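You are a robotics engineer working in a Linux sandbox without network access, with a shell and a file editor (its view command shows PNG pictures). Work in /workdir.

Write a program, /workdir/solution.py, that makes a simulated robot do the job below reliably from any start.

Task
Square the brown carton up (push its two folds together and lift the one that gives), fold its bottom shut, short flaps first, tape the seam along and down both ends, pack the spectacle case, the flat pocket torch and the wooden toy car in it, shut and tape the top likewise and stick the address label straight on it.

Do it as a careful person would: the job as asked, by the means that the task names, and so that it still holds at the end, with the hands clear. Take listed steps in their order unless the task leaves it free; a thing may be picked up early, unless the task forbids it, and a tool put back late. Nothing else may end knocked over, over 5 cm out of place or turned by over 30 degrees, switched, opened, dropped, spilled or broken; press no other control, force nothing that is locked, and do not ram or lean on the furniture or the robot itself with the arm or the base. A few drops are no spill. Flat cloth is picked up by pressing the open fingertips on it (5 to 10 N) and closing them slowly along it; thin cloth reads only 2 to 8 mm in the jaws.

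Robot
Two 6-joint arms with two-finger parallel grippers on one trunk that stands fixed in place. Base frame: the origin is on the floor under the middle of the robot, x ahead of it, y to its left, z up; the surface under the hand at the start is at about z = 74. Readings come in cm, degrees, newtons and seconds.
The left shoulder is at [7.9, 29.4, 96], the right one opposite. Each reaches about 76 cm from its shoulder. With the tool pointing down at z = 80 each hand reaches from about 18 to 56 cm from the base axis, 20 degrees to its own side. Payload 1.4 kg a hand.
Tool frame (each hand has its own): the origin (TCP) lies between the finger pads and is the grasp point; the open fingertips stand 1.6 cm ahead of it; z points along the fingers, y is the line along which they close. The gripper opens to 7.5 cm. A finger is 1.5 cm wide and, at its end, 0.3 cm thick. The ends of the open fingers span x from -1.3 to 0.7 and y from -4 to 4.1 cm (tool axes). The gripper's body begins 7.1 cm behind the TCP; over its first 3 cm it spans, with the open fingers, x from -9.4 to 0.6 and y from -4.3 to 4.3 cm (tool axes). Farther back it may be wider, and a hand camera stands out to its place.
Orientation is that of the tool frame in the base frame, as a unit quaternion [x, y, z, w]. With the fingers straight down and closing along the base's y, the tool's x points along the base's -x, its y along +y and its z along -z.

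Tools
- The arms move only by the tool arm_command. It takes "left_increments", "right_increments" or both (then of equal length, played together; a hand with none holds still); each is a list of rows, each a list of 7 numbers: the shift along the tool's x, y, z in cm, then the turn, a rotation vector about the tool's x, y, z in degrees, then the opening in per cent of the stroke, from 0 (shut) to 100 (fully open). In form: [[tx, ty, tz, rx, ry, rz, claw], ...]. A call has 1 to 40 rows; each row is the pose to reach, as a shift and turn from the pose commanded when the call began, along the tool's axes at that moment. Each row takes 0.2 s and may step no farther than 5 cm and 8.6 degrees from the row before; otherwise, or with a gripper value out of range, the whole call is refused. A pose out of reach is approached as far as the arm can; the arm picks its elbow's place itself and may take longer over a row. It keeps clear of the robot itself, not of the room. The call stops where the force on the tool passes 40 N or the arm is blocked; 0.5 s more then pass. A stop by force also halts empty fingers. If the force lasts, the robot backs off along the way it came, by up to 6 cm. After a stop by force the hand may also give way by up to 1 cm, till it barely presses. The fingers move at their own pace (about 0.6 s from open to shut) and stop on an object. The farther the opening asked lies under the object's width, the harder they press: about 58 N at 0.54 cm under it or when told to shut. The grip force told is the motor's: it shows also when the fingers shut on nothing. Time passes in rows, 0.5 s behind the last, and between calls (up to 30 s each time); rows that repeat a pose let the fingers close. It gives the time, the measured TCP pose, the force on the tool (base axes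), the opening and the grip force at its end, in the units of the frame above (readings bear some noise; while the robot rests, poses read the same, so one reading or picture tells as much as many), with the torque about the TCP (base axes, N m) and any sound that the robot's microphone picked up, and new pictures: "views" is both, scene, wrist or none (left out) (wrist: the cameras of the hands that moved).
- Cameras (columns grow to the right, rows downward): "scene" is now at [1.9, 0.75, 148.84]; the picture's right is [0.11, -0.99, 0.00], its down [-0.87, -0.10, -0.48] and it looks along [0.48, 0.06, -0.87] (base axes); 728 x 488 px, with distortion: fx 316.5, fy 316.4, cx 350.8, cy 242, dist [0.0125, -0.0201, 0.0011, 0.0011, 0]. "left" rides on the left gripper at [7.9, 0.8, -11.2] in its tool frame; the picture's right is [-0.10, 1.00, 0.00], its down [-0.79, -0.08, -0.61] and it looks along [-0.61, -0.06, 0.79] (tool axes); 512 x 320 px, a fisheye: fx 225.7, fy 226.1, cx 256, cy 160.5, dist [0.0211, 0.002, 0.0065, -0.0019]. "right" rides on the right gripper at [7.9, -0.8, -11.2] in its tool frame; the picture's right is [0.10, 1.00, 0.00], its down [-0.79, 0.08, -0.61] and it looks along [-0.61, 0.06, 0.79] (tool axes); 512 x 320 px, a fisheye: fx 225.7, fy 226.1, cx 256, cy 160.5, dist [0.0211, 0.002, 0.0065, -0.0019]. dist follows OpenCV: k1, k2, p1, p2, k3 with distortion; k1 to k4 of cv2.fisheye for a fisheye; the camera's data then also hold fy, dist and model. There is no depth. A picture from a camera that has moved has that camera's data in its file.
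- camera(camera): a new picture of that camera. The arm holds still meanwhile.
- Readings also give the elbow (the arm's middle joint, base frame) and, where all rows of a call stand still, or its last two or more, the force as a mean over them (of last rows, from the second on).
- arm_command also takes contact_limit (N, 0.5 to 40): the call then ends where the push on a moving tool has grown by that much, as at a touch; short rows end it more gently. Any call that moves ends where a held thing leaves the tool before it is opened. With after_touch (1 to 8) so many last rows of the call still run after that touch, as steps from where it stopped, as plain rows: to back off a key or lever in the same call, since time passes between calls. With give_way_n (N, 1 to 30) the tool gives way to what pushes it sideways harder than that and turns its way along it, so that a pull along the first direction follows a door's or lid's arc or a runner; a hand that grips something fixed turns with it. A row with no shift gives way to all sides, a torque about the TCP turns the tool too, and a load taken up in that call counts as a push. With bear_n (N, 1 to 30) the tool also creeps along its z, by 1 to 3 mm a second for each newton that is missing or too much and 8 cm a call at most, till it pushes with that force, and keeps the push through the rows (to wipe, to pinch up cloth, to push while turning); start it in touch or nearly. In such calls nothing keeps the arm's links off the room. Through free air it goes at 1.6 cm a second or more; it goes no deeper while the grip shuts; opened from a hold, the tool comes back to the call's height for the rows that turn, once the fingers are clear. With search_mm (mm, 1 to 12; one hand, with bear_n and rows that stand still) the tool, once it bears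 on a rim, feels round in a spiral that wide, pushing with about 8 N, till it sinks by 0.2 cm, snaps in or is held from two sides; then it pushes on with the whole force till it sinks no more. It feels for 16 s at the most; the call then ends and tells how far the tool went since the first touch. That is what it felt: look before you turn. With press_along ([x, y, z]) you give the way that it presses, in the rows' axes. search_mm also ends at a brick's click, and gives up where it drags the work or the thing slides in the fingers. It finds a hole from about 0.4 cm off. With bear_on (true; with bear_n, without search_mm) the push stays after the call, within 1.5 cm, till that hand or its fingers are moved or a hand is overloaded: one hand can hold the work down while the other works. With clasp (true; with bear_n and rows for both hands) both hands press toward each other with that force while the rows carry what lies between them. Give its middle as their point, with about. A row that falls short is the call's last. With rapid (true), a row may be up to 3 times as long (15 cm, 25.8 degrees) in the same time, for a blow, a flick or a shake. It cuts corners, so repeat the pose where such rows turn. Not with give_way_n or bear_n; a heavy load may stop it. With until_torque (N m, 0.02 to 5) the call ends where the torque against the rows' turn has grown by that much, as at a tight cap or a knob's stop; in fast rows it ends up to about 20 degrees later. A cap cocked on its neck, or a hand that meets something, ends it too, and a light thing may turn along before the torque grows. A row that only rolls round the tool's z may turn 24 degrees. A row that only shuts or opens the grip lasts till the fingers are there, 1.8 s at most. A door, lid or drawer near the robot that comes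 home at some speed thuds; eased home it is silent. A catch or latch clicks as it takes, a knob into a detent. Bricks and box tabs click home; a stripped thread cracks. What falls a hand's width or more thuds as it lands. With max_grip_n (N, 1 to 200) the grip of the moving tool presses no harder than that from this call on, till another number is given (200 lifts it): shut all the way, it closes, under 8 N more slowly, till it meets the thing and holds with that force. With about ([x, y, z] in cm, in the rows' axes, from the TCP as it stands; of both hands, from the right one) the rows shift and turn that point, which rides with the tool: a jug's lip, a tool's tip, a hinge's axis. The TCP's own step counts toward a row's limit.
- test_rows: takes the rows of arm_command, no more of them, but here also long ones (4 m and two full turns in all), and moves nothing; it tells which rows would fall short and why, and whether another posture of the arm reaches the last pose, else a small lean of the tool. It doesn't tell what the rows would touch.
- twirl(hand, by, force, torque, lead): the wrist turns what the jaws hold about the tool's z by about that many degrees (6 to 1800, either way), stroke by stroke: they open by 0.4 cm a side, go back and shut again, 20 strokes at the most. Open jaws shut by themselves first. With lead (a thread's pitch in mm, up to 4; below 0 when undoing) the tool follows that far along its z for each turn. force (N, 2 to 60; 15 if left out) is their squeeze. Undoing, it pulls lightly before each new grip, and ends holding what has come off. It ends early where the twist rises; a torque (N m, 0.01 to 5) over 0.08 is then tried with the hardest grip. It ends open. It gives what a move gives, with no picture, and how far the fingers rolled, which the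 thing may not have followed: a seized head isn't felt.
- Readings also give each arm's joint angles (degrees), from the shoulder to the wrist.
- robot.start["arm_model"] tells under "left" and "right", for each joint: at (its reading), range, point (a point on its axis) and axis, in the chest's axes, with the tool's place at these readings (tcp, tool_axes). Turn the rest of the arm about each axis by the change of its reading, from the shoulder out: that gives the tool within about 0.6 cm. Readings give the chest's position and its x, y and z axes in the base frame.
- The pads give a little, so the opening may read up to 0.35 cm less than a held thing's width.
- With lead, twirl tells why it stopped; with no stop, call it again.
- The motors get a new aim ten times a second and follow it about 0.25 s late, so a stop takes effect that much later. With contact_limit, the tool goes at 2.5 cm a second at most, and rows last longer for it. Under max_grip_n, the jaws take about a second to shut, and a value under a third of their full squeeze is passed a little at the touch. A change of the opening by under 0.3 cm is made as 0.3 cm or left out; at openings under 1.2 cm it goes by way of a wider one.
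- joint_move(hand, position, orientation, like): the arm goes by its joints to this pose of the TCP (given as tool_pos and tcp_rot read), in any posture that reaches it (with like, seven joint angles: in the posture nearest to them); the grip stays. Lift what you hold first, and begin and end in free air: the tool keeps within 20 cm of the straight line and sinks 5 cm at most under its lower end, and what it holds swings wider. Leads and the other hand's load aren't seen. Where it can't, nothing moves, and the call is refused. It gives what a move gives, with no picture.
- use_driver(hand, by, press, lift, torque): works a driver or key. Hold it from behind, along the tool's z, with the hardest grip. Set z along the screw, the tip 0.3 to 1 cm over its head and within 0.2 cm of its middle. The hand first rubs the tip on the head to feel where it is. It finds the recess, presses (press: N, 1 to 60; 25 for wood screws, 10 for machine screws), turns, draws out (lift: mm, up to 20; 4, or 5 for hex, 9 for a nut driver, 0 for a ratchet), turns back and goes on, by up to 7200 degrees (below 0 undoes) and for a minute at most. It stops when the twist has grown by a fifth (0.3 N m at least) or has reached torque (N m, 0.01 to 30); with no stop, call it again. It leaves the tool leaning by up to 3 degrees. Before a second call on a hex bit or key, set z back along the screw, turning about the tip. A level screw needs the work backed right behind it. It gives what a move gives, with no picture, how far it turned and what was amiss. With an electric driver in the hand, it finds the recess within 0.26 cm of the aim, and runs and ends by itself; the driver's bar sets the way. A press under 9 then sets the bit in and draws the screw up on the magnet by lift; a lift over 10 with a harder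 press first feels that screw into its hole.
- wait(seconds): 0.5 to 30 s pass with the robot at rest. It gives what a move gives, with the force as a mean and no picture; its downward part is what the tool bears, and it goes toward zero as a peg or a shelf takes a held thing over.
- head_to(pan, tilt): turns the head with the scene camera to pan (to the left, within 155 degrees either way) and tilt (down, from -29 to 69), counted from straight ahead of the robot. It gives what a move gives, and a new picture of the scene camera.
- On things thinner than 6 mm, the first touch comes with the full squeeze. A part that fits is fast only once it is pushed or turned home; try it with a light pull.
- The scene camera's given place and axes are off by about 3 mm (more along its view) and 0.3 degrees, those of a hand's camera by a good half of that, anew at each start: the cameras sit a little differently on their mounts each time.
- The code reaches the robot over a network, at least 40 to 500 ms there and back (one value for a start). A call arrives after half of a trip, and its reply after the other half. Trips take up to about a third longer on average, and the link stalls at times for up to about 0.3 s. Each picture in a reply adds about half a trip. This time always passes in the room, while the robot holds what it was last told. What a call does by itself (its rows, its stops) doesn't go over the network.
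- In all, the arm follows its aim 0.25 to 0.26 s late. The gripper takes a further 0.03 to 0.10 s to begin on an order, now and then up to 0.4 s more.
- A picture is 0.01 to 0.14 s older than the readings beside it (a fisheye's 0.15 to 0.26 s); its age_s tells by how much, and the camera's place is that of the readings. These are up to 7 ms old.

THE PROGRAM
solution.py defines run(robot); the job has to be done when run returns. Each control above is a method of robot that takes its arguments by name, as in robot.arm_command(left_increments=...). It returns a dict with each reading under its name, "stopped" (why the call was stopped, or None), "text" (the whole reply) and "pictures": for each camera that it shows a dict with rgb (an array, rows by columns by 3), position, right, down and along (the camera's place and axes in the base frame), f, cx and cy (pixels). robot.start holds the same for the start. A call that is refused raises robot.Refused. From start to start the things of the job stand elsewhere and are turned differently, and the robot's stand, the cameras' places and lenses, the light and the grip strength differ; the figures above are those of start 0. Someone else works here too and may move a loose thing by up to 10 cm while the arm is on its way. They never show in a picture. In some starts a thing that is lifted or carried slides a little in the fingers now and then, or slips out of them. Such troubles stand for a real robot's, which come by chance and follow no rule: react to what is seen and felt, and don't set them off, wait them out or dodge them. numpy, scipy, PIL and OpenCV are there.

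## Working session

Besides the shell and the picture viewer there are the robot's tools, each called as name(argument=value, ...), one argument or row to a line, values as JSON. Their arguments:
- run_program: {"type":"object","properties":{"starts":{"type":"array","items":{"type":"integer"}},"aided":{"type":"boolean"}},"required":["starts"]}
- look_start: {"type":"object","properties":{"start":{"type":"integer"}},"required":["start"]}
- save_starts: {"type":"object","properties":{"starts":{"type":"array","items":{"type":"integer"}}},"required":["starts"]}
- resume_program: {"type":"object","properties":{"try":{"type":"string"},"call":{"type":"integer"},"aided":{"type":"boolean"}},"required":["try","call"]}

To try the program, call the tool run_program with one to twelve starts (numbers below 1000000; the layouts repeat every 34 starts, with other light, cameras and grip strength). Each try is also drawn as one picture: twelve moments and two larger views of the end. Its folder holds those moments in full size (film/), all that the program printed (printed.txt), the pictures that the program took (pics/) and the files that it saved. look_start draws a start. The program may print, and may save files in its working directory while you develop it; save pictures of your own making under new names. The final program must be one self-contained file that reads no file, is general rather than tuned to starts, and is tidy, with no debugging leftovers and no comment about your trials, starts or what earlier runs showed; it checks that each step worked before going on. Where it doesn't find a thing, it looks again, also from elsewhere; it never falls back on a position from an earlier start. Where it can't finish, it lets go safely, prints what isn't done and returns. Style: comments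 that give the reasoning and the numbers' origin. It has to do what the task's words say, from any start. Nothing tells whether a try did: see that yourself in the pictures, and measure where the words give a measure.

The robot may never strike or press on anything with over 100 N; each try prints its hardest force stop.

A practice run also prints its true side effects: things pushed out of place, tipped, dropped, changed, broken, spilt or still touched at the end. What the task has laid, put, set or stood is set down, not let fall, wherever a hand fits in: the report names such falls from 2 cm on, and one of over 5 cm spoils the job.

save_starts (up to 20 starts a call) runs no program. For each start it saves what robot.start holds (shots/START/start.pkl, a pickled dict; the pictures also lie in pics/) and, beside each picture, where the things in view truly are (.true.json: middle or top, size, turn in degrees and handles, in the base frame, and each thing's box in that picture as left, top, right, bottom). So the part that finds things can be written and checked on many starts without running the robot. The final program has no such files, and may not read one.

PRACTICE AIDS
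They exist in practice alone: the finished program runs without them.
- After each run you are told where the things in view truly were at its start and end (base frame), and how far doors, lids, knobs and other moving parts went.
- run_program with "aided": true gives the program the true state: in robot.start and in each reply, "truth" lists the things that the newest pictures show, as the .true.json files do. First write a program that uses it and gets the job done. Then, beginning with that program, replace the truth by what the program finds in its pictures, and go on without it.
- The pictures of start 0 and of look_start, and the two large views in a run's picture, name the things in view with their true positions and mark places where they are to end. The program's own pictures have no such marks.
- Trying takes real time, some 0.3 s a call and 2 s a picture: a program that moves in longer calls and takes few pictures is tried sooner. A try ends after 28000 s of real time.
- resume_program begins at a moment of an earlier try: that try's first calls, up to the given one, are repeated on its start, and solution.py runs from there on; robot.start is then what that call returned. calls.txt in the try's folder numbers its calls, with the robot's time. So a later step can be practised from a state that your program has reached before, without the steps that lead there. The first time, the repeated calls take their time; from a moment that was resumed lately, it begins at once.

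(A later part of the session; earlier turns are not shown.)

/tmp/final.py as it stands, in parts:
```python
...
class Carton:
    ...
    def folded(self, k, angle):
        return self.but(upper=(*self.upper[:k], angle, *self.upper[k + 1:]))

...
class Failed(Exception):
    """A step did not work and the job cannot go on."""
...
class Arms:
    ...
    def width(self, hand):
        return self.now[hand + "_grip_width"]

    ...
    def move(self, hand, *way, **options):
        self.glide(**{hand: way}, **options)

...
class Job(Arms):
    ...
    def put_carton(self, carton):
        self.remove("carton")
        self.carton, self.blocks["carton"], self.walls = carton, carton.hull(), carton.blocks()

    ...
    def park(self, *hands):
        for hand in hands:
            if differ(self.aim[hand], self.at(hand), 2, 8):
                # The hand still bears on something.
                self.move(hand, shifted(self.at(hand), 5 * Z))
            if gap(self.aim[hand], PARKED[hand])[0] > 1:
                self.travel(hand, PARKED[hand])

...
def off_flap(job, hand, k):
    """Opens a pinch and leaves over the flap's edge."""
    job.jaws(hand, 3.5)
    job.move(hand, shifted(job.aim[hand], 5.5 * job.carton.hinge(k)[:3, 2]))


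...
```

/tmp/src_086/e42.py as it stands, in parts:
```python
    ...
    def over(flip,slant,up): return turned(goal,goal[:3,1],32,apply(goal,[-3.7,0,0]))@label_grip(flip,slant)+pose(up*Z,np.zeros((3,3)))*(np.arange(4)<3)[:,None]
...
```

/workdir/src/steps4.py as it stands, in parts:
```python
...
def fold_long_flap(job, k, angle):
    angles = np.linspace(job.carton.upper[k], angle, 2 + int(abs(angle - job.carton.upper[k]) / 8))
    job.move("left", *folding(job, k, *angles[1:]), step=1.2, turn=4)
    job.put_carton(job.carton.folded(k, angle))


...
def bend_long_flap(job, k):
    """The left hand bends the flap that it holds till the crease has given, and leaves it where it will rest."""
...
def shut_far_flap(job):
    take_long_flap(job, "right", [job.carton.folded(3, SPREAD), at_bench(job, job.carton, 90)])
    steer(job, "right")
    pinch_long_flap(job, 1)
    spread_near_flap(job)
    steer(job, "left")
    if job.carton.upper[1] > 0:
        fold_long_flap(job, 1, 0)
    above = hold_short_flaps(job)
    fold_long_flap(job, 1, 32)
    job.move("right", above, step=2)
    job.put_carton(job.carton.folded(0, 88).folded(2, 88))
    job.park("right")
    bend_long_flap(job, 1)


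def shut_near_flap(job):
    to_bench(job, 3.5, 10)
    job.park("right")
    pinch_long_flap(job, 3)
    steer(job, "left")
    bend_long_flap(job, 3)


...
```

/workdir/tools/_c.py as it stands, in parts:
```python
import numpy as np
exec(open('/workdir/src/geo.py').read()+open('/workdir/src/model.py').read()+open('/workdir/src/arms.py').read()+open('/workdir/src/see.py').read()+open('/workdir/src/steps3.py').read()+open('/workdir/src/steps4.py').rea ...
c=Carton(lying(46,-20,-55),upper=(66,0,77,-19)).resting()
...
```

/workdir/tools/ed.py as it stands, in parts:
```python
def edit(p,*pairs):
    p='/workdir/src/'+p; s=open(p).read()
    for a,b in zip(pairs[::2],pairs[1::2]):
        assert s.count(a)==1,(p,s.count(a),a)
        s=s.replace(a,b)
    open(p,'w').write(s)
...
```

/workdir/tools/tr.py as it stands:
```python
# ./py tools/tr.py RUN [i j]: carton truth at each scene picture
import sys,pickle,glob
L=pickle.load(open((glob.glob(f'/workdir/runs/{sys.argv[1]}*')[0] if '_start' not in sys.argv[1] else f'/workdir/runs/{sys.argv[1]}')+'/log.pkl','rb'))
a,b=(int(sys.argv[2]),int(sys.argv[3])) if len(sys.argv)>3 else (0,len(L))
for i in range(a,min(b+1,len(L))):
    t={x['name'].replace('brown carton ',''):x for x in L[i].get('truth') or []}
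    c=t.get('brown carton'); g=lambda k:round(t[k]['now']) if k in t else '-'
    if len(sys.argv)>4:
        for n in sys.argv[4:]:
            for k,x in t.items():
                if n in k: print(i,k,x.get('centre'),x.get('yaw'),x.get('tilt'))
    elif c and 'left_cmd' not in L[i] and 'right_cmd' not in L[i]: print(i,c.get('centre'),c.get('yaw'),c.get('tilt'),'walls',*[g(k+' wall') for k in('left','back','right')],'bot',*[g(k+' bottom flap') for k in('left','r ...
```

```bash
cd /workdir; cat > /tmp/e.py <<'E'
exec(open('/workdir/tools/ed.py').read())
edit('steps4.py','''    fold_long_flap(job, 1, 32)
    job.move("right", above, step=2)
    job.put_carton(job.carton.folded(0, 88).folded(2, 88))
    job.park("right")
    bend_long_flap(job, 1)
''','''    fold_long_flap(job, 1, 32)
    # A flap that meets a short flap's edge pries the pinch open. Bent any farther, it would tip the carton over.
    jammed = job.width("left") > 0.6
    if jammed:
        fold_long_flap(job, 1, 0)
    job.move("right", above, step=2)
    short = 45 if jammed else 88
    job.put_carton(job.carton.folded(0, short).folded(2, short))
    job.park("right")
    if jammed:
        off_flap(job, "left", 1)
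        raise Failed("a short flap is in the way of the long one")
    bend_long_flap(job, 1)
''')
E
python3 /tmp/e.py; cat tools/final.py; python3 tools/final.py; awk 'length>130' solution.py | wc -l; awk 'length>125' solution.py | wc -l; wc solution.py; sed -n 1,12p solution.py; ./build e40; LIM=0 ./py tools/dry.py 8 20 2>&1 | tail -5
```

```text
# builds the final solution.py
import re,ast,sys
parts=['head','geo','model','arms','see']+['steps%d'%i for i in range(1,8)]
s=''.join(open('/workdir/src/%s.py'%p).read() for p in parts)
s=''.join(l for l in s.splitlines(True) if not re.match(r'\s*if TRACE',l))
s+='\n\ndef run(robot):\n    do_job(Job(robot))\n'
assert not re.search(r'TRACE|KEEP|LOG\b|true_',s)
ast.parse(s); open(sys.argv[1] if len(sys.argv)>1 else '/workdir/solution.py','w').write(s)
print(len(s.splitlines()),'lines; longest',max(map(len,s.splitlines())))
3201 lines; longest 137
10
30
  3201  20441 150728 solution.py
"""Forms, packs, tapes and labels a folding carton with two arms.

The steps are listed in STEPS, near the end. The head's camera finds the things by their colours and fits their outlines.
Each move is chosen from many slopes of the hand by the room that it leaves, in a model of the arms and the table. The
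joints are soft, so the hands feel for the card, and each step is checked by sight or sound and repeated if need be.

Lengths are in centimetres, angles in degrees and forces in newtons. A pose is a 4 x 4 matrix in the base frame. The sizes
of the things and of the hand were measured in the cameras' pictures; the arms' sizes are those of the robot's arm model.
"""
import contextlib
import itertools
import math
margin left off_flap => 8:-2.8 
move the wooden toy car  => 8:-1.3 
stand the carton up l own@0 => 20:-0.7 
```

run_program(
  starts=[213,216,218,224,212,225,229,210,226,235,237,231],
  aided=true,
)

```text
start 213: the program ran to its end; ended at 1125 s after 495 calls; force stops 0; side effects: none; picture: runs/092_start213/film.png
truly, at the start (base frame, cm): brown carton middle [34.8, -10.1, 74.2], turned -88.0 degrees; spectacle case middle [27.7, 28.4, 75.7], turned 161.0 degrees; brown carton inside top [30.3, -10.3, 82.3], turned -88.0 degrees; flat pocket torch middle [48.2, 21.3, 75.5], turned 55.0 degrees; wooden toy car middle [35.0, 13.2, 75.9], turned -26.0 degrees; address label middle [59.4, 11.4, 81.5], turned -82.0 degrees; brown carton left wall middle [34.6, -7.1, 74.8], turned to 2.0 degrees (shut 90.0, open 0.0); brown carton left bottom flap middle [25.9, -7.4, 74.8], turned to 0.0 degrees (shut 90.0, open 0.0); brown carton front bottom flap middle [25.6, -10.4, 74.2], turned to 0.0 degrees (shut 90.0, open 0.0); brown carton left top flap middle [43.4, -6.8, 74.8], turned to 0.0 degrees (shut 90.0, open 0.0); brown carton front top flap middle [43.9, -9.8, 74.2], turned to 0.0 degrees (shut 90.0, open 0.0); brown carton back wall middle [35.3, -26.1, 75.1], turned to 178.0 degrees (shut 90.0, open 0.0); brown carton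 back bottom flap middle [26.2, -26.4, 75.1], turned to 0.0 degrees (shut 90.0, open 0.0); brown carton back top flap middle [44.4, -25.8, 75.1], turned to 0.0 degrees (shut 90.0, open 0.0); label feeder middle [62.0, 11.8, 77.7], turned -82.0 degrees; carton leaflet middle [70.1, -21.0, 87.3], turned -97.0 degrees
truly, at the end (base frame, cm): brown carton middle [34.6, -25.5, 87.1], turned -46.0 degrees; brown carton inside top [40.4, -19.8, 91.6], turned -46.0 degrees; address label middle [59.4, 11.4, 81.5], turned -82.0 degrees
truly, parts that move: brown carton left wall turns from 90 (shut) to 0 (open) degrees: 2 at the start, 2 to 133.2 on the way, 89.8 at the end; brown carton left bottom flap turns from 90 (shut) to 0 (open) degrees: 0 at the start, -1.5 to 90 on the way, 89.9 at the end; brown carton front bottom flap turns from 90 (shut) to 0 (open) degrees: 0 at the start, -36.5 to 90.3 on the way, 90.2 at the end; brown carton left top flap turns from 90 (shut) to 0 (open) degrees: 0 at the start, -1.4 to 0.8 on the way, -1.1 at the end; brown carton front top flap turns from 90 (shut) to 0 (open) degrees: 0 at the start, -0.2 to 6.8 on the way, 0.6 at the end; brown carton back wall turns from 90 (shut) to 0 (open) degrees: 178 at the start, 46.8 to 178 on the way, 90.2 at the end; brown carton back bottom flap turns from 90 (shut) to 0 (open) degrees: 0 at the start, -20.8 to 90.3 on the way, 90.2 at the end; brown carton back top flap turns from 90 (shut) to 0 (open) degrees: 0 at the start, -1.4 to 6.9 on the way, 0.6 at the end

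start 216: the program ran to its end; ended at 1744 s after 805 calls; force stops 0; side effects: none; picture: runs/092_start216/film.png
truly, at the start (base frame, cm): brown carton middle [34.3, -13.2, 74.2], turned -73.0 degrees; spectacle case middle [32.4, 22.1, 75.7], turned 146.0 degrees; brown carton inside top [30.0, -14.4, 82.3], turned -73.0 degrees; flat pocket torch middle [46.6, 5.8, 75.5], turned 14.0 degrees; wooden toy car middle [46.5, 17.5, 75.9], turned 98.0 degrees; address label middle [61.7, 6.5, 81.5], turned -76.0 degrees; brown carton left bottom flap middle [25.1, -12.8, 74.8], turned to 0.0 degrees (shut 90.0, open 0.0); brown carton front bottom flap middle [25.6, -15.8, 74.2], turned to 0.0 degrees (shut 90.0, open 0.0); brown carton left wall middle [33.4, -10.3, 74.8], turned to 2.0 degrees (shut 90.0, open 0.0); brown carton left top flap middle [41.8, -7.8, 74.8], turned to 0.0 degrees (shut 90.0, open 0.0); brown carton back bottom flap middle [30.1, -31.1, 75.1], turned to 0.0 degrees (shut 90.0, open 0.0); brown carton back wall middle [38.9, -28.5, 75.1], turned to 178.0 degrees (shut 90.0, open 0.0); brown carton front top flap middle [43.1, -10.5, 74.2], turned to 0.0 degrees (shut 90.0, open 0.0); brown carton back top flap middle [47.6, -25.8, 75.1], turned to 0.0 degrees (shut 90.0, open 0.0); label feeder middle [64.2, 7.1, 77.7], turned -76.0 degrees; carton leaflet middle [63.9, -29.6, 87.3], turned -89.0 degrees
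truly, at the end (base frame, cm): brown carton middle [47.7, -14.6, 79.2], turned -45.0 degrees; brown carton inside top [41.9, -20.3, 74.8], turned -45.0 degrees; address label middle [44.8, -17.5, 84.5], turned -135.0 degrees; blue tape gun middle [38.1, -64.6, 76.9], turned -7.0 degrees; brown carton back wall middle [36.1, -26.0, 79.2], turned to 90.0 degrees (shut 90.0, open 0.0); brown carton back top flap middle [39.0, -23.2, 84.3], turned to 90.2 degrees (shut 90.0, open 0.0)
truly, parts that move: brown carton left bottom flap turns from 90 (shut) to 0 (open) degrees: 0 at the start, -5.3 to 97.1 on the way, 89.7 at the end; brown carton front bottom flap turns from 90 (shut) to 0 (open) degrees: 0 at the start, -38.5 to 90.3 on the way, 90 at the end; brown carton left wall turns from 90 (shut) to 0 (open) degrees: 2 at the start, 2 to 135 on the way, 90 at the end; brown carton left top flap turns from 90 (shut) to 0 (open) degrees: 0 at the start, -5.6 to 92.5 on the way, 89.9 at the end; brown carton back bottom flap turns from 90 (shut) to 0 (open) degrees: 0 at the start, -18.4 to 90.3 on the way, 90 at the end; brown carton back wall turns from 90 (shut) to 0 (open) degrees: 178 at the start, 45 to 178 on the way, 90 at the end; brown carton front top flap turns from 90 (shut) to 0 (open) degrees: 0 at the start, -39.5 to 90.3 on the way, 90.1 at the end; brown carton back top flap turns from 90 (shut) to 0 (open) degrees: 0 at the start, -38.1 to 90.3 on the way, 90.2 at the end

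start 218: the program ran to its end; ended at 1554 s after 735 calls; force stops 0; side effects: none; picture: runs/092_start218/film.png
truly, at the start (base frame, cm): brown carton middle [50.5, -13.2, 74.2], turned -97.0 degrees; spectacle case middle [51.3, 35.7, 75.7], turned 123.0 degrees; brown carton inside top [46.1, -12.7, 82.3], turned -97.0 degrees; flat pocket torch middle [54.3, 10.9, 75.5], turned 149.0 degrees; wooden toy car middle [41.7, 20.2, 75.9], turned -150.0 degrees; address label middle [67.1, 25.5, 81.5], turned -74.0 degrees; brown carton left bottom flap middle [42.2, -9.2, 74.8], turned to 0.0 degrees (shut 90.0, open 0.0); brown carton front bottom flap middle [41.5, -12.1, 74.2], turned to 0.0 degrees (shut 90.0, open 0.0); brown carton back bottom flap middle [39.6, -28.0, 75.1], turned to 0.0 degrees (shut 90.0, open 0.0); brown carton left wall middle [50.9, -10.2, 74.8], turned to 2.0 degrees (shut 90.0, open 0.0); brown carton right bottom flap middle [39.6, -31.1, 74.5], turned to -0.0 degrees (shut 90.0, open 0.0); brown carton back wall middle [48.6, -29.1, 75.1], turned to 178.0 degrees (shut 90.0, open 0.0); brown carton left top flap middle [59.6, -11.3, 74.8], turned to 0.0 degrees (shut 90.0, open 0.0); brown carton front top flap middle [59.6, -14.3, 74.2], turned to 0.0 degrees (shut 90.0, open 0.0)
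truly, at the end (base frame, cm): brown carton middle [51.9, -14.7, 79.6], turned -61.0 degrees; wooden toy car middle [49.5, -18.1, 76.7], turned 118.0 degrees
truly, parts that move: brown carton left bottom flap turns from 90 (shut) to 0 (open) degrees: 0 at the start, -0.6 to 93.3 on the way, 89.7 at the end; brown carton front bottom flap turns from 90 (shut) to 0 (open) degrees: 0 at the start, -38.1 to 90 on the way, 88.8 at the end; brown carton back bottom flap turns from 90 (shut) to 0 (open) degrees: 0 at the start, -10.7 to 90.3 on the way, 89.6 at the end; brown carton left wall turns from 90 (shut) to 0 (open) degrees: 2 at the start, 2 to 130.8 on the way, 89.8 at the end; brown carton right bottom flap turns from 90 (shut) to 0 (open) degrees: -0 at the start, -0.1 to 115.6 on the way, 89.7 at the end; brown carton back wall turns from 90 (shut) to 0 (open) degrees: 178 at the start, 49.2 to 178 on the way, 90.2 at the end; brown carton left top flap turns from 90 (shut) to 0 (open) degrees: 0 at the start, -0.3 to 89.9 on the way, 73.9 at the end; brown carton front top flap turns from 90 (shut) to 0 (open) degrees: 0 at the start, -36.9 to 32.9 on the way, 8.7 at the end

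start 224: the program ran to its end; ended at 784 s after 340 calls; force stops 0; side effects: none; picture: runs/092_start224/film.png
truly, at the start (base frame, cm): brown carton middle [47.2, -10.7, 74.2], turned -68.0 degrees; spectacle case middle [44.3, 32.7, 75.7], turned 171.0 degrees; brown carton inside top [43.0, -12.4, 82.3], turned -68.0 degrees; flat pocket torch middle [54.4, 11.1, 75.5], turned 143.0 degrees; wooden toy car middle [40.5, 12.3, 75.9], turned 93.0 degrees; address label middle [67.2, 21.6, 81.5], turned -82.0 degrees; brown carton left bottom flap middle [37.9, -11.2, 74.8], turned to 0.0 degrees (shut 90.0, open 0.0); brown carton front bottom flap middle [38.7, -14.2, 74.2], turned to 0.0 degrees (shut 90.0, open 0.0); brown carton left wall middle [46.0, -7.9, 74.8], turned to 2.0 degrees (shut 90.0, open 0.0); brown carton back bottom flap middle [44.8, -29.0, 75.1], turned to 0.0 degrees (shut 90.0, open 0.0); brown carton back wall middle [53.3, -25.5, 75.1], turned to 178.0 degrees (shut 90.0, open 0.0); brown carton left top flap middle [54.1, -4.6, 74.8], turned to 0.0 degrees (shut 90.0, open 0.0); brown carton front top flap middle [55.6, -7.2, 74.2], turned to 0.0 degrees (shut 90.0, open 0.0); brown carton back top flap middle [61.7, -22.0, 75.1], turned to 0.0 degrees (shut 90.0, open 0.0)
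truly, at the end (base frame, cm): brown carton middle [37.6, -25.2, 87.1], turned -47.0 degrees; brown carton inside top [43.6, -19.5, 91.6], turned -47.0 degrees; brown carton front bottom flap middle [40.6, -22.4, 92.2], turned to 90.2 degrees (shut 90.0, open 0.0)
truly, parts that move: brown carton left bottom flap turns from 90 (shut) to 0 (open) degrees: 0 at the start, -1.9 to 96.4 on the way, 90 at the end; brown carton front bottom flap turns from 90 (shut) to 0 (open) degrees: 0 at the start, -35.8 to 90.3 on the way, 90.2 at the end; brown carton left wall turns from 90 (shut) to 0 (open) degrees: 2 at the start, 2 to 129.7 on the way, 89.8 at the end; brown carton back bottom flap turns from 90 (shut) to 0 (open) degrees: 0 at the start, -12.9 to 90.3 on the way, 90.3 at the end; brown carton back wall turns from 90 (shut) to 0 (open) degrees: 178 at the start, 50.3 to 178 on the way, 90.2 at the end; brown carton left top flap turns from 90 (shut) to 0 (open) degrees: 0 at the start, -0.9 to 0 on the way, -0.9 at the end; brown carton front top flap turns from 90 (shut) to 0 (open) degrees: 0 at the start, -1.6 to 3.1 on the way, 0.8 at the end; brown carton back top flap turns from 90 (shut) to 0 (open) degrees: 0 at the start, -0.2 to 3.9 on the way, 0.8 at the end

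start 212: the program ran to its end; ended at 865 s after 403 calls; force stops 0; side effects: none; picture: runs/092_start212/film.png
truly, at the start (base frame, cm): brown carton middle [52.0, -17.0, 74.2], turned -90.0 degrees; spectacle case middle [45.7, 24.6, 75.7], turned 23.0 degrees; brown carton inside top [47.5, -17.0, 82.3], turned -90.0 degrees; flat pocket torch middle [55.4, -1.6, 75.5], turned -163.0 degrees; wooden toy car middle [50.3, 13.2, 75.9], turned -11.0 degrees; address label middle [71.5, 8.0, 81.5], turned -90.0 degrees; brown carton left bottom flap middle [43.3, -14.0, 74.8], turned to 0.0 degrees (shut 90.0, open 0.0); brown carton front bottom flap middle [42.9, -17.0, 74.2], turned to 0.0 degrees (shut 90.0, open 0.0); brown carton back bottom flap middle [42.9, -33.0, 75.1], turned to 0.0 degrees (shut 90.0, open 0.0); brown carton left wall middle [52.0, -14.0, 74.8], turned to 2.0 degrees (shut 90.0, open 0.0); brown carton back wall middle [52.0, -33.0, 75.1], turned to 178.0 degrees (shut 90.0, open 0.0); brown carton left top flap middle [60.7, -14.0, 74.8], turned to 0.0 degrees (shut 90.0, open 0.0); brown carton front top flap middle [61.1, -17.0, 74.2], turned to 0.0 degrees (shut 90.0, open 0.0); brown carton back top flap middle [61.1, -33.0, 75.1], turned to 0.0 degrees (shut 90.0, open 0.0)
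truly, at the end (base frame, cm): brown carton middle [54.3, -17.9, 79.2], turned -57.0 degrees; brown carton inside top [47.4, -22.4, 74.8], turned -57.0 degrees; address label middle [71.5, 8.0, 81.5], turned -90.0 degrees; brown carton back top flap middle [39.6, -27.6, 88.2], turned to -17.4 degrees (shut 90.0, open 0.0)
truly, parts that move: brown carton left bottom flap turns from 90 (shut) to 0 (open) degrees: 0 at the start, -6.5 to 103.6 on the way, 89.8 at the end; brown carton front bottom flap turns from 90 (shut) to 0 (open) degrees: 0 at the start, -37.2 to 90.3 on the way, 90.1 at the end; brown carton back bottom flap turns from 90 (shut) to 0 (open) degrees: 0 at the start, -17.3 to 90.3 on the way, 90.1 at the end; brown carton left wall turns from 90 (shut) to 0 (open) degrees: 2 at the start, 2 to 130.9 on the way, 90 at the end; brown carton back wall turns from 90 (shut) to 0 (open) degrees: 178 at the start, 49.1 to 178 on the way, 90 at the end; brown carton left top flap turns from 90 (shut) to 0 (open) degrees: 0 at the start, -0.8 to 0 on the way, -0.7 at the end; brown carton front top flap turns from 90 (shut) to 0 (open) degrees: 0 at the start, -39 to 6.1 on the way, -18.2 at the end; brown carton back top flap turns from 90 (shut) to 0 (open) degrees: 0 at the start, -37.8 to 8.6 on the way, -17.4 at the end

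start 225: the program ran to its end; ended at 1696 s after 787 calls; force stops 0; side effects: none; picture: runs/092_start225/film.png
truly, at the start (base frame, cm): spectacle case middle [28.2, 22.8, 75.7], turned -72.0 degrees; brown carton inside top [42.9, -10.4, 82.3], turned -129.0 degrees; flat pocket torch middle [40.8, 9.3, 75.5], turned -150.0 degrees; wooden toy car middle [39.9, 26.8, 75.9], turned -158.0 degrees; address label middle [56.1, 20.5, 81.5], turned -95.0 degrees; brown carton back bottom flap middle [29.1, -19.8, 75.1], turned to 0.0 degrees (shut 90.0, open 0.0); brown carton front bottom flap middle [39.3, -7.4, 74.2], turned to 0.0 degrees (shut 90.0, open 0.0); label feeder middle [58.6, 20.2, 77.7], turned -95.0 degrees; brown carton left bottom flap middle [41.5, -5.4, 74.8], turned to 0.0 degrees (shut 90.0, open 0.0); brown carton right bottom flap middle [27.5, -22.4, 74.5], turned to -0.0 degrees (shut 90.0, open 0.0); brown carton back wall middle [36.2, -25.6, 75.1], turned to 178.0 degrees (shut 90.0, open 0.0); brown carton left wall middle [48.2, -10.9, 74.8], turned to 2.0 degrees (shut 90.0, open 0.0); brown carton back top flap middle [43.2, -31.4, 75.1], turned to 0.0 degrees (shut 90.0, open 0.0); brown carton front top flap middle [53.4, -19.0, 74.2], turned to 0.0 degrees (shut 90.0, open 0.0); brown carton left top flap middle [55.0, -16.5, 74.8], turned to 0.0 degrees (shut 90.0, open 0.0)
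truly, at the end (base frame, cm): brown carton middle [48.8, -13.7, 79.2], turned -45.0 degrees; blue tape gun middle [39.5, -54.3, 76.9], turned 18.0 degrees
truly, parts that move: brown carton back bottom flap turns from 90 (shut) to 0 (open) degrees: 0 at the start, -13.8 to 90.3 on the way, 90 at the end; brown carton front bottom flap turns from 90 (shut) to 0 (open) degrees: 0 at the start, -38.7 to 90.3 on the way, 90 at the end; brown carton left bottom flap turns from 90 (shut) to 0 (open) degrees: 0 at the start, -2.8 to 90 on the way, 89.7 at the end; brown carton right bottom flap turns from 90 (shut) to 0 (open) degrees: -0 at the start, -0 to 113.1 on the way, 89.7 at the end; brown carton back wall turns from 90 (shut) to 0 (open) degrees: 178 at the start, 46.2 to 178 on the way, 89.4 at the end; brown carton left wall turns from 90 (shut) to 0 (open) degrees: 2 at the start, 2 to 133.8 on the way, 90.6 at the end; brown carton back top flap turns from 90 (shut) to 0 (open) degrees: 0 at the start, -38.1 to 90.3 on the way, 90.2 at the end; brown carton front top flap turns from 90 (shut) to 0 (open) degrees: 0 at the start, -36.2 to 90.3 on the way, 90.1 at the end

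start 229: the program ran to its end; ended at 1859 s after 785 calls; force stops 0; side effects: none; picture: runs/092_start229/film.png
truly, at the start (base frame, cm): brown carton middle [31.8, -29.7, 74.2], turned -73.0 degrees; spectacle case middle [37.9, 12.5, 75.7], turned -37.0 degrees; brown carton inside top [27.6, -30.9, 82.3], turned -73.0 degrees; flat pocket torch middle [44.1, -4.4, 75.5], turned 131.0 degrees; wooden toy car middle [31.7, -7.2, 75.9], turned -13.0 degrees; address label middle [58.1, 4.2, 81.5], turned -108.0 degrees; brown carton left bottom flap middle [22.6, -29.3, 74.8], turned to 0.0 degrees (shut 90.0, open 0.0); brown carton front bottom flap middle [23.1, -32.3, 74.2], turned to 0.0 degrees (shut 90.0, open 0.0); brown carton left wall middle [31.0, -26.8, 74.8], turned to 2.0 degrees (shut 90.0, open 0.0); brown carton left top flap middle [39.4, -24.3, 74.8], turned to 0.0 degrees (shut 90.0, open 0.0); brown carton front top flap middle [40.6, -27.1, 74.2], turned to 0.0 degrees (shut 90.0, open 0.0); brown carton back bottom flap middle [27.6, -47.6, 75.1], turned to 0.0 degrees (shut 90.0, open 0.0); brown carton back wall middle [36.4, -45.0, 75.1], turned to 178.0 degrees (shut 90.0, open 0.0); brown carton back top flap middle [45.1, -42.4, 75.1], turned to 0.0 degrees (shut 90.0, open 0.0)
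truly, at the end (base frame, cm): brown carton middle [50.6, -13.3, 79.2], turned -50.0 degrees; address label middle [45.9, -15.8, 84.5], turned -141.0 degrees
truly, parts that move: brown carton left bottom flap turns from 90 (shut) to 0 (open) degrees: 0 at the start, -5.4 to 101.7 on the way, 89.7 at the end; brown carton front bottom flap turns from 90 (shut) to 0 (open) degrees: 0 at the start, -37.8 to 90.3 on the way, 90 at the end; brown carton left wall turns from 90 (shut) to 0 (open) degrees: 2 at the start, 2 to 131.5 on the way, 89.8 at the end; brown carton left top flap turns from 90 (shut) to 0 (open) degrees: 0 at the start, -1 to 93.2 on the way, 90 at the end; brown carton front top flap turns from 90 (shut) to 0 (open) degrees: 0 at the start, -35.6 to 90.3 on the way, 90.2 at the end; brown carton back bottom flap turns from 90 (shut) to 0 (open) degrees: 0 at the start, -14.5 to 90.3 on the way, 90 at the end; brown carton back wall turns from 90 (shut) to 0 (open) degrees: 178 at the start, 48.5 to 178 on the way, 90.2 at the end; brown carton back top flap turns from 90 (shut) to 0 (open) degrees: 0 at the start, -38.5 to 90.3 on the way, 90.3 at the end

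start 210: the program ran to its end; ended at 636 s after 299 calls; force stops 1, the hardest at 48 N; side effects: none; picture: runs/092_start210/film.png
truly, at the start (base frame, cm): brown carton middle [36.3, -18.0, 74.2], turned -95.0 degrees; spectacle case middle [40.3, 21.2, 75.7], turned 163.0 degrees; brown carton inside top [31.8, -17.6, 82.3], turned -95.0 degrees; flat pocket torch middle [40.4, 8.8, 75.5], turned -33.0 degrees; wooden toy car middle [28.7, 5.3, 75.9], turned 79.0 degrees; address label middle [58.6, -5.7, 81.5], turned -94.0 degrees; brown carton left bottom flap middle [27.8, -14.3, 74.8], turned to 0.0 degrees (shut 90.0, open 0.0); brown carton front bottom flap middle [27.2, -17.3, 74.2], turned to 0.0 degrees (shut 90.0, open 0.0); brown carton left wall middle [36.5, -15.0, 74.8], turned to 2.0 degrees (shut 90.0, open 0.0); brown carton left top flap middle [45.2, -15.8, 74.8], turned to 0.0 degrees (shut 90.0, open 0.0); brown carton back bottom flap middle [25.8, -33.2, 75.1], turned to 0.0 degrees (shut 90.0, open 0.0); brown carton front top flap middle [45.4, -18.8, 74.2], turned to 0.0 degrees (shut 90.0, open 0.0); brown carton back wall middle [34.9, -34.0, 75.1], turned to 178.0 degrees (shut 90.0, open 0.0); brown carton back top flap middle [44.0, -34.7, 75.1], turned to 0.0 degrees (shut 90.0, open 0.0); label feeder middle [61.2, -5.9, 77.7], turned -94.0 degrees
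truly, at the end (base frame, cm): brown carton middle [36.9, -24.7, 87.1], turned -50.0 degrees; brown carton inside top [43.1, -19.4, 91.6], turned -50.0 degrees; address label middle [58.6, -5.6, 81.5], turned -94.0 degrees
truly, parts that move: brown carton left bottom flap turns from 90 (shut) to 0 (open) degrees: 0 at the start, -2.9 to 95.6 on the way, 87.3 at the end; brown carton front bottom flap turns from 90 (shut) to 0 (open) degrees: 0 at the start, -35.5 to 90.3 on the way, 51.8 at the end; brown carton left wall turns from 90 (shut) to 0 (open) degrees: 2 at the start, 2 to 132.6 on the way, 89.9 at the end; brown carton left top flap turns from 90 (shut) to 0 (open) degrees: 0 at the start, -1.6 to 0 on the way, -1.2 at the end; brown carton back bottom flap turns from 90 (shut) to 0 (open) degrees: 0 at the start, -15.6 to 90.3 on the way, 52.5 at the end; brown carton front top flap turns from 90 (shut) to 0 (open) degrees: 0 at the start, -0.1 to 9.7 on the way, 0.6 at the end; brown carton back wall turns from 90 (shut) to 0 (open) degrees: 178 at the start, 47.4 to 178 on the way, 90.1 at the end; brown carton back top flap turns from 90 (shut) to 0 (open) degrees: 0 at the start, -0.3 to 4.5 on the way, 0.8 at the end

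start 226: the program ran to its end; ended at 2259 s after 873 calls; force stops 0; side effects: none; picture: runs/092_start226/film.png
truly, at the start (base frame, cm): brown carton middle [35.2, -26.7, 74.2], turned -87.0 degrees; spectacle case middle [49.2, 10.9, 75.7], turned 88.0 degrees; brown carton inside top [30.7, -27.0, 82.3], turned -87.0 degrees; flat pocket torch middle [44.0, -3.9, 75.5], turned -33.0 degrees; wooden toy car middle [30.1, 5.4, 75.9], turned 115.0 degrees; address label middle [60.7, -11.5, 81.5], turned -64.0 degrees; brown carton front bottom flap middle [26.1, -27.3, 74.2], turned to 0.0 degrees (shut 90.0, open 0.0); brown carton left bottom flap middle [26.3, -24.2, 74.8], turned to 0.0 degrees (shut 90.0, open 0.0); brown carton left wall middle [35.0, -23.7, 74.8], turned to 2.0 degrees (shut 90.0, open 0.0); brown carton back bottom flap middle [27.0, -43.2, 75.1], turned to 0.0 degrees (shut 90.0, open 0.0); brown carton back wall middle [36.1, -42.7, 75.1], turned to 178.0 degrees (shut 90.0, open 0.0); brown carton front top flap middle [44.3, -26.2, 74.2], turned to 0.0 degrees (shut 90.0, open 0.0); brown carton left top flap middle [43.7, -23.2, 74.8], turned to 0.0 degrees (shut 90.0, open 0.0); brown carton back top flap middle [45.2, -42.1, 75.1], turned to 0.0 degrees (shut 90.0, open 0.0); label feeder middle [63.0, -10.3, 77.7], turned -64.0 degrees
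truly, at the end (base frame, cm): brown carton middle [44.4, -30.8, 79.2], turned -47.0 degrees; address label middle [40.7, -33.2, 84.5], turned -138.0 degrees; brown carton back top flap middle [35.4, -39.2, 84.3], turned to 90.3 degrees (shut 90.0, open 0.0); brown carton back wall middle [32.4, -42.0, 79.2], turned to 90.1 degrees (shut 90.0, open 0.0); brown carton left top flap middle [33.5, -31.2, 83.9], turned to 90.0 degrees (shut 90.0, open 0.0); brown carton right top flap middle [43.2, -41.6, 83.9], turned to 90.0 degrees (shut 90.0, open 0.0); brown carton left wall middle [30.8, -28.2, 79.2], turned to 89.9 degrees (shut 90.0, open 0.0); brown carton front top flap middle [41.4, -33.6, 84.3], turned to 90.1 degrees (shut 90.0, open 0.0); brown carton left bottom flap middle [33.5, -31.2, 74.5], turned to 89.7 degrees (shut 90.0, open 0.0); brown carton right wall middle [46.0, -44.6, 79.2], turned to 89.9 degrees (shut 90.0, open 0.0)
truly, parts that move: brown carton front bottom flap turns from 90 (shut) to 0 (open) degrees: 0 at the start, -38.6 to 90.3 on the way, 90 at the end; brown carton left bottom flap turns from 90 (shut) to 0 (open) degrees: 0 at the start, -2.6 to 102.9 on the way, 89.7 at the end; brown carton left wall turns from 90 (shut) to 0 (open) degrees: 2 at the start, 2 to 131 on the way, 89.9 at the end; brown carton back bottom flap turns from 90 (shut) to 0 (open) degrees: 0 at the start, -17.4 to 90.3 on the way, 90 at the end; brown carton back wall turns from 90 (shut) to 0 (open) degrees: 178 at the start, 49 to 178 on the way, 90.1 at the end; brown carton front top flap turns from 90 (shut) to 0 (open) degrees: 0 at the start, -35.8 to 90.3 on the way, 90.1 at the end; brown carton left top flap turns from 90 (shut) to 0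 (open) degrees: 0 at the start, -2.5 to 93.1 on the way, 90 at the end; brown carton back top flap turns from 90 (shut) to 0 (open) degrees: 0 at the start, -38.3 to 90.3 on the way, 90.3 at the end

start 235: the program ran to its end; ended at 2021 s after 796 calls; force stops 0; side effects: none; picture: runs/092_start235/film.png
truly, at the start (base frame, cm): brown carton middle [38.7, -13.1, 74.2], turned -83.0 degrees; spectacle case middle [27.6, 12.1, 75.7], turned 70.0 degrees; brown carton inside top [34.3, -13.7, 82.3], turned -83.0 degrees; flat pocket torch middle [40.7, 8.6, 75.5], turned -23.0 degrees; wooden toy car middle [26.6, 29.7, 75.9], turned 135.0 degrees; address label middle [53.0, 15.4, 81.5], turned -109.0 degrees; brown carton back wall middle [40.6, -29.0, 75.1], turned to 178.0 degrees (shut 90.0, open 0.0); brown carton left wall middle [38.4, -10.2, 74.8], turned to 2.0 degrees (shut 90.0, open 0.0); brown carton back bottom flap middle [31.5, -30.1, 75.1], turned to 0.0 degrees (shut 90.0, open 0.0); brown carton front bottom flap middle [29.7, -14.2, 74.2], turned to 0.0 degrees (shut 90.0, open 0.0); brown carton left bottom flap middle [29.7, -11.2, 74.8], turned to 0.0 degrees (shut 90.0, open 0.0); brown carton back top flap middle [49.6, -28.0, 75.1], turned to 0.0 degrees (shut 90.0, open 0.0); brown carton front top flap middle [47.8, -12.1, 74.2], turned to 0.0 degrees (shut 90.0, open 0.0); brown carton left top flap middle [47.1, -9.2, 74.8], turned to 0.0 degrees (shut 90.0, open 0.0); carton leaflet middle [72.1, -25.1, 87.3], turned -83.0 degrees; label feeder middle [55.5, 14.5, 77.7], turned -109.0 degrees
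truly, at the end (base frame, cm): brown carton middle [50.2, -14.4, 79.2], turned -46.0 degrees; brown carton inside top [44.3, -20.0, 74.8], turned -46.0 degrees; blue tape gun middle [44.1, -59.0, 76.9], turned 22.0 degrees
truly, parts that move: brown carton back wall turns from 90 (shut) to 0 (open) degrees: 178 at the start, 49.5 to 178 on the way, 90.1 at the end; brown carton left wall turns from 90 (shut) to 0 (open) degrees: 2 at the start, 2 to 130.5 on the way, 89.9 at the end; brown carton back bottom flap turns from 90 (shut) to 0 (open) degrees: 0 at the start, -9.7 to 90.3 on the way, 90 at the end; brown carton front bottom flap turns from 90 (shut) to 0 (open) degrees: 0 at the start, -38.1 to 90.3 on the way, 89.9 at the end; brown carton left bottom flap turns from 90 (shut) to 0 (open) degrees: 0 at the start, 0 to 106.6 on the way, 89.7 at the end; brown carton back top flap turns from 90 (shut) to 0 (open) degrees: 0 at the start, -36.6 to 90.3 on the way, 90.2 at the end; brown carton front top flap turns from 90 (shut) to 0 (open) degrees: 0 at the start, -36.2 to 90.3 on the way, 90.1 at the end; brown carton left top flap turns from 90 (shut) to 0 (open) degrees: 0 at the start, -0.3 to 92 on the way, 89.9 at the end

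start 237: the program ran to its end; ended at 1660 s after 691 calls; force stops 0; side effects: none; picture: runs/092_start237/film.png
truly, at the start (base frame, cm): brown carton middle [33.8, -20.0, 74.2], turned -84.0 degrees; spectacle case middle [32.7, 26.8, 75.7], turned -47.0 degrees; brown carton inside top [29.3, -20.4, 82.3], turned -84.0 degrees; flat pocket torch middle [35.4, 6.6, 75.5], turned -49.0 degrees; wooden toy car middle [46.5, 1.2, 75.9], turned 109.0 degrees; address label middle [58.1, 9.4, 81.5], turned -88.0 degrees; brown carton left wall middle [33.5, -17.0, 74.8], turned to 2.0 degrees (shut 90.0, open 0.0); brown carton left bottom flap middle [24.8, -17.8, 74.8], turned to 0.0 degrees (shut 90.0, open 0.0); brown carton front bottom flap middle [24.7, -20.9, 74.2], turned to 0.0 degrees (shut 90.0, open 0.0); brown carton left top flap middle [42.1, -16.1, 74.8], turned to 0.0 degrees (shut 90.0, open 0.0); brown carton front top flap middle [42.8, -19.0, 74.2], turned to 0.0 degrees (shut 90.0, open 0.0); brown carton back wall middle [35.4, -35.9, 75.1], turned to 178.0 degrees (shut 90.0, open 0.0); brown carton back bottom flap middle [26.3, -36.8, 75.1], turned to 0.0 degrees (shut 90.0, open 0.0); brown carton back top flap middle [44.4, -35.0, 75.1], turned to 0.0 degrees (shut 90.0, open 0.0); label feeder middle [60.7, 9.5, 77.7], turned -88.0 degrees; carton leaflet middle [71.1, -20.7, 87.3], turned -95.0 degrees
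truly, at the end (base frame, cm): brown carton middle [49.4, -13.3, 79.2], turned -48.0 degrees; address label middle [46.0, -15.4, 84.5], turned -138.0 degrees
truly, parts that move: brown carton left wall turns from 90 (shut) to 0 (open) degrees: 2 at the start, 2 to 130.8 on the way, 89.9 at the end; brown carton left bottom flap turns from 90 (shut) to 0 (open) degrees: 0 at the start, -12.5 to 91.1 on the way, 89.7 at the end; brown carton front bottom flap turns from 90 (shut) to 0 (open) degrees: 0 at the start, -39.8 to 90.3 on the way, 90 at the end; brown carton left top flap turns from 90 (shut) to 0 (open) degrees: 0 at the start, -1.4 to 90 on the way, 90 at the end; brown carton front top flap turns from 90 (shut) to 0 (open) degrees: 0 at the start, -38.9 to 90.3 on the way, 90.1 at the end; brown carton back wall turns from 90 (shut) to 0 (open) degrees: 178 at the start, 49.2 to 178 on the way, 90.1 at the end; brown carton back bottom flap turns from 90 (shut) to 0 (open) degrees: 0 at the start, -15 to 90.3 on the way, 90 at the end; brown carton back top flap turns from 90 (shut) to 0 (open) degrees: 0 at the start, -37.3 to 90.3 on the way, 90.3 at the end

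start 231: the program ran to its end; ended at 1624 s after 752 calls; force stops 0; side effects: none; picture: runs/092_start231/film.png
truly, at the start (base frame, cm): brown carton middle [45.9, -16.0, 74.2], turned -84.0 degrees; spectacle case middle [41.8, 19.9, 75.7], turned -117.0 degrees; brown carton inside top [41.4, -16.5, 82.3], turned -84.0 degrees; flat pocket torch middle [47.4, 4.1, 75.5], turned -55.0 degrees; wooden toy car middle [63.0, 19.1, 75.9], turned -47.0 degrees; address label middle [67.2, 1.4, 81.5], turned -101.0 degrees; brown carton left bottom flap middle [36.8, -14.0, 74.8], turned to 0.0 degrees (shut 90.0, open 0.0); brown carton front bottom flap middle [36.8, -17.0, 74.2], turned to 0.0 degrees (shut 90.0, open 0.0); brown carton left wall middle [45.5, -13.0, 74.8], turned to 2.0 degrees (shut 90.0, open 0.0); brown carton back bottom flap middle [38.6, -32.9, 75.1], turned to 0.0 degrees (shut 90.0, open 0.0); brown carton back wall middle [47.7, -31.9, 75.1], turned to 178.0 degrees (shut 90.0, open 0.0); brown carton left top flap middle [54.2, -12.0, 74.8], turned to 0.0 degrees (shut 90.0, open 0.0); brown carton front top flap middle [54.9, -15.0, 74.2], turned to 0.0 degrees (shut 90.0, open 0.0); brown carton back top flap middle [56.7, -30.9, 75.1], turned to 0.0 degrees (shut 90.0, open 0.0)
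truly, at the end (base frame, cm): brown carton middle [49.9, -12.1, 79.2], turned -42.0 degrees; address label middle [47.2, -16.2, 84.5], turned -132.0 degrees
truly, parts that move: brown carton left bottom flap turns from 90 (shut) to 0 (open) degrees: 0 at the start, -2.1 to 90 on the way, 89.7 at the end; brown carton front bottom flap turns from 90 (shut) to 0 (open) degrees: 0 at the start, -36.8 to 90.2 on the way, 89.8 at the end; brown carton left wall turns from 90 (shut) to 0 (open) degrees: 2 at the start, 2 to 135 on the way, 89.6 at the end; brown carton back bottom flap turns from 90 (shut) to 0 (open) degrees: 0 at the start, -9.1 to 90.3 on the way, 89.8 at the end; brown carton back wall turns from 90 (shut) to 0 (open) degrees: 178 at the start, 45 to 178 on the way, 90.4 at the end; brown carton left top flap turns from 90 (shut) to 0 (open) degrees: 0 at the start, -3.1 to 90 on the way, 89.7 at the end; brown carton front top flap turns from 90 (shut) to 0 (open) degrees: 0 at the start, -38.1 to 90.3 on the way, 90 at the end; brown carton back top flap turns from 90 (shut) to 0 (open) degrees: 0 at the start, -37.1 to 90 on the way, 89.8 at the end
```

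```bash
cd /workdir; cp -r src /tmp/src_092; tools/b2 092 | cut -c1-220
```

```text
-- 210 (L6)
   #3  plan -1.6 reach the carton's folds ((28, 40, 0, 0), (28, 10, 0, 0)) l label@7=-1.0 r q3=72@6=3.1 
   #42  plan -1.2 stand the carton up (35, 7, -60, 6.2) l own@0=0.5 
   #234 taping: a move was stopped in row 20 (right hand): the held  
   cannot find the tape gun #245tape_seam>search 
   cannot find the tape gun #251take_stock>search x4
   cannot find the tape gun #274return_gun>search 
   cannot find the tape gun #280take_stock>search x4
   Not done: tape the bottom; turn the carton over; pack the go 
-- 212 (L8)
   #274  plan -1.2 hold the carton for the tape (9, 6, 27, -110, -90) l mate@6=0.2 
   #379  plan -99.0 move the wooden toy car None - 
   found no way to move the wooden toy car #379pack>pack_good>move_good>take_good>take>plan 
   #382  plan -99.0 move the wooden toy car None - 
   found no way to move the wooden toy car #382pack>pack_good>move_good>take_good>take>plan 
   #384  plan -99.0 move the wooden toy car None - 
   found no way to move the wooden toy car #384pack>pack_good>move_good>take_good>take>plan 
   #386  plan -99.0 move the wooden toy car None - 
   found no way to move the wooden toy car #386pack>pack_good>move_good>take_good>take>plan 
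   found no way to move the wooden toy car #388pack>pack_good>move_good>take_good>take>plan 
   Not done: pack the goods; fold the top shut; tape the top; s 
-- 213 (L9)
   #466 taping: a move was stopped in row 13 (right hand): the held  
   #466  plan -6.6 move the tape gun (0, 30, -21, 1, -28, 0) r reach@0=-1.2 
   found no way to move the tape gun #473tape_seam>tape_once>ready_gun>move_gun>take_gun>take>noted>plan 
   #475  plan -6.7 move the tape gun (0, 30, -21, 1, -28, 0) r reach@0=-1.2 
   found no way to move the tape gun #475tape_seam>tape_once>ready_gun>move_gun>take_gun>take>noted>plan 
   #477  plan -6.8 move the tape gun (0, 30, -21, 1, -28, 0) r reach@0=-1.3 
   found no way to move the tape gun #477tape_seam>tape_once>ready_gun>move_gun>take_gun>take>noted>plan 
   #479  plan -6.6 move the tape gun (0, 30, -21, 1, -28, 0) r reach@0=-1.2 
   found no way to move the tape gun #479tape_seam>tape_once>ready_gun>move_gun>take_gun>take>noted>plan 
   found no way to move the tape gun #494return_gun>move_gun>take_gun>take>noted>plan 
   Not done: tape the bottom; turn the carton over; pack the go 
-- 216 (L12)
   #97  plan -2.4 stand the carton up (25, 7, -70, 6.2) l work11/ball23@2=-1.4 
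   The carton is packed, taped and labelled. 
-- 218 (L14)
   #249 taping: a move was stopped in row 4 (right hand): the held t 
   lost sight of the carton #677shut_end>shut_near_flap>pinch_long_flap>grasp_flap>arrive>still_there>see_again 
   lost sight of the carton #697shut_end>to_bench>slide_to>see_again 
   lost sight of the carton #705take_stock>see_again x3
   Not done: fold the top shut; tape the top; stick the label o 
-- 224 (L20)
   cannot find the tape gun #286tape_seam>search 
   cannot find the tape gun #292take_stock>search x4
   cannot find the tape gun #315return_gun>search 
   cannot find the tape gun #321take_stock>search x4
   Not done: tape the bottom; turn the carton over; pack the go 
-- 225 (L21)
   The carton is packed, taped and labelled. 
-- 226 (L22)
   the carton does not stay in place #147form_carton>set_square>take_long_flap>grasp_flap>arrive 
   The carton is packed, taped and labelled. 
-- 229 (L25)
   The carton is packed, taped and labelled. 
-- 231 (L27)
   The carton is packed, taped and labelled. 
-- 235 (L31)
   The carton is packed, taped and labelled. 
-- 237 (L33)
   The carton is packed, taped and labelled. 
```

```bash
cd /workdir; for s in 210 213 224 218; do echo "--- $s"; grep -n "held thing\|Trouble\|heard" runs/092_start$s/printed.txt | cut -c1-220 | head -8; done; ./py tools/tr.py 092_start210 225 260 gun | head; ./py tools/tr.py 092_start213 455 480 gun | head; ./py tools/tr.py 092_start224 200 300 gun | head -30; ./py tools/tr.py 092_start218 240 270 gun | head
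```

```text
--- 210
70:   heard 234 thud
71:#234 t550 r [ 51.6 -57.6  98.6] e [ -0.9 -27.5 -18.2] 122 F [ 1. -0. -0.] w 0.0 stopped in row 20 (right hand): the held thing left the tool; the commanded pose is now th stopped in row 20 (right hand): the held thing
72:   taping: a move was stopped in row 20 (right hand): the held thing left the tool; the commanded pose is now the measured one
73:Trouble: cannot find the tape gun
76:Trouble: cannot find the tape gun
79:Trouble: cannot find the tape gun
82:Trouble: cannot find the tape gun
85:Trouble: cannot find the tape gun
--- 213
2:#9 t52 l [35.1 12.  81.1] e [ 0.  -0.  -0.1] 0 F [ 0.  0. -0.] w 0.0 stopped in row 3 (left hand): the held thing left the tool; the commanded pose is now the  stopped in row 3 (left hand): the held thing left the tool
88:   heard 418 snap
90:   heard 421 thud
91:#421 t990 r [ 40.9 -59.9  89.9] e [-0.5 -0.5  8.8] 23 F [ 1. -0.  1.] w 0.0 stopped in row 37 (right hand): the held thing left the tool; the commanded pose is now th stopped in row 37 (right hand): the held thing lef
104:#466 t1090 r [ 47.2 -63.4  94.1] e [ -3.3 -34.2 -22.5] 150 F [ 1. -1. -0.] w 0.0 stopped in row 13 (right hand): the held thing left the tool; the commanded pose is now th stopped in row 13 (right hand): the held thi
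105:   taping: a move was stopped in row 13 (right hand): the held thing left the tool; the commanded pose is now the measured one
107:Trouble: found no way to move the tape gun
112:Trouble: found no way to move the tape gun
--- 224
70:   heard 274 snap
72:   heard 277 thud
73:#277 t677 r [ 49.  -59.8  96.7] e [ 7.1  4.8 15.6] 40 F [0. 0. 0.] w 0.0 stopped in row 32 (right hand): the held thing left the tool; the commanded pose is now th stopped in row 32 (right hand): the held thing left t
74:Trouble: cannot find the tape gun
77:Trouble: cannot find the tape gun
80:Trouble: cannot find the tape gun
83:Trouble: cannot find the tape gun
86:Trouble: cannot find the tape gun
--- 218
71:#249 t551 r [ 50.9 -57.3  84.9] e [ -3.7 -27.  -31.9] 174 F [ 0.  1. -1.] w 0.0 stopped in row 4 (right hand): the held thing left the tool; the commanded pose is now the stopped in row 4 (right hand): the held thing 
72:   taping: a move was stopped in row 4 (right hand): the held thing left the tool; the commanded pose is now the measured one
85:   heard 293 snap
108:   heard 396 snap
136:#544 t1123 l [40.8 20.3 81.3] e [-0.4 -0.2  0. ] 0 F [ 0. -1. -1.] w 2.05 stopped in row 3 (left hand): the held thing left the tool; the commanded pose is now the  stopped in row 3 (left hand): the held thing left t
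171:Trouble: lost sight of the carton
182:Trouble: lost sight of the carton
185:Trouble: lost sight of the carton
225 blue tape gun [42.7, -70.4, 80.5] 9.0 4
226 blue tape gun [42.7, -70.4, 80.5] 9.0 4
227 blue tape gun [42.7, -70.4, 80.5] 9.0 4
228 blue tape gun [42.7, -70.4, 80.6] 9.0 4
229 blue tape gun [42.7, -70.4, 80.6] 9.0 4
230 blue tape gun [42.7, -70.4, 80.6] 9.0 4
231 blue tape gun [42.7, -70.4, 80.6] 9.0 4
232 blue tape gun [42.7, -70.4, 80.6] 9.0 4
233 blue tape gun [42.7, -70.4, 80.6] 9.0 4
238 blue tape gun [72.1, -60.5, 78.5] 91.0 138
455 blue tape gun [41.9, -71.6, 76.9] 14.0 0
456 blue tape gun [41.8, -70.9, 77.1] 13.0 4
457 blue tape gun [40.8, -70.7, 80.6] 13.0 5
458 blue tape gun [40.8, -70.7, 80.6] 13.0 5
459 blue tape gun [40.8, -70.7, 80.6] 13.0 5
460 blue tape gun [40.8, -70.7, 80.6] 13.0 5
461 blue tape gun [40.8, -70.8, 80.7] 13.0 5
462 blue tape gun [40.8, -70.8, 80.7] 13.0 5
463 blue tape gun [40.8, -70.8, 80.7] 13.0 6
464 blue tape gun [40.8, -70.8, 80.7] 13.0 6
212 blue tape gun [47.1, -59.1, 76.9] 22.0 0
213 blue tape gun [47.1, -59.1, 76.9] 22.0 0
214 blue tape gun [47.1, -59.1, 76.9] 22.0 0
215 blue tape gun [47.1, -59.1, 76.9] 22.0 0
216 blue tape gun [47.2, -59.1, 76.9] 23.0 0
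217 blue tape gun [46.4, -59.3, 80.8] 23.0 4
218 blue tape gun [46.4, -59.4, 80.8] 23.0 4
219 blue tape gun [46.4, -59.4, 80.9] 23.0 4
220 blue tape gun [46.4, -59.4, 80.9] 23.0 4
221 blue tape gun [46.4, -59.4, 80.9] 23.0 4
222 blue tape gun [46.4, -59.4, 80.9] 23.0 4
223 blue tape gun [46.4, -59.4, 80.9] 23.0 4
224 blue tape gun [46.4, -59.4, 80.9] 23.0 4
225 blue tape gun [46.4, -59.4, 80.9] 23.0 4
226 blue tape gun [46.4, -59.4, 80.9] 23.0 4
227 blue tape gun [46.4, -59.4, 80.9] 23.0 4
228 blue tape gun [46.4, -59.4, 80.9] 23.0 4
229 blue tape gun [52.5, -34.7, 109.4] 136.0 86
230 blue tape gun [52.9, -32.1, 108.6] 134.0 90
231 blue tape gun [52.9, -32.2, 108.6] 133.0 90
232 blue tape gun [60.3, -38.0, 99.9] 128.0 91
233 blue tape gun [56.6, -33.6, 99.7] 128.0 91
234 blue tape gun [56.5, -33.6, 99.7] 126.0 91
235 blue tape gun [56.5, -33.5, 101.2] 125.0 91
236 blue tape gun [56.5, -33.4, 102.3] 124.0 91
237 blue tape gun [56.5, -33.5, 103.1] 124.0 91
238 blue tape gun [56.5, -33.5, 103.5] 124.0 91
239 blue tape gun [56.5, -33.5, 103.9] 124.0 91
240 blue tape gun [56.5, -33.5, 104.2] 125.0 91
241 blue tape gun [56.5, -33.4, 104.7] 124.0 91
240 blue tape gun [51.9, -53.9, 80.5] 28.0 4
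241 blue tape gun [51.9, -53.9, 80.5] 28.0 4
242 blue tape gun [51.9, -53.9, 80.5] 28.0 4
243 blue tape gun [51.9, -53.9, 80.5] 28.0 4
244 blue tape gun [51.9, -53.9, 80.6] 28.0 4
245 blue tape gun [51.9, -53.9, 80.6] 28.0 4
246 blue tape gun [51.9, -53.9, 80.6] 28.0 4
247 blue tape gun [51.9, -53.9, 80.6] 28.0 4
248 blue tape gun [51.9, -53.9, 80.6] 28.0 4
249 blue tape gun [52.5, -57.4, 76.9] 24.0 0
```

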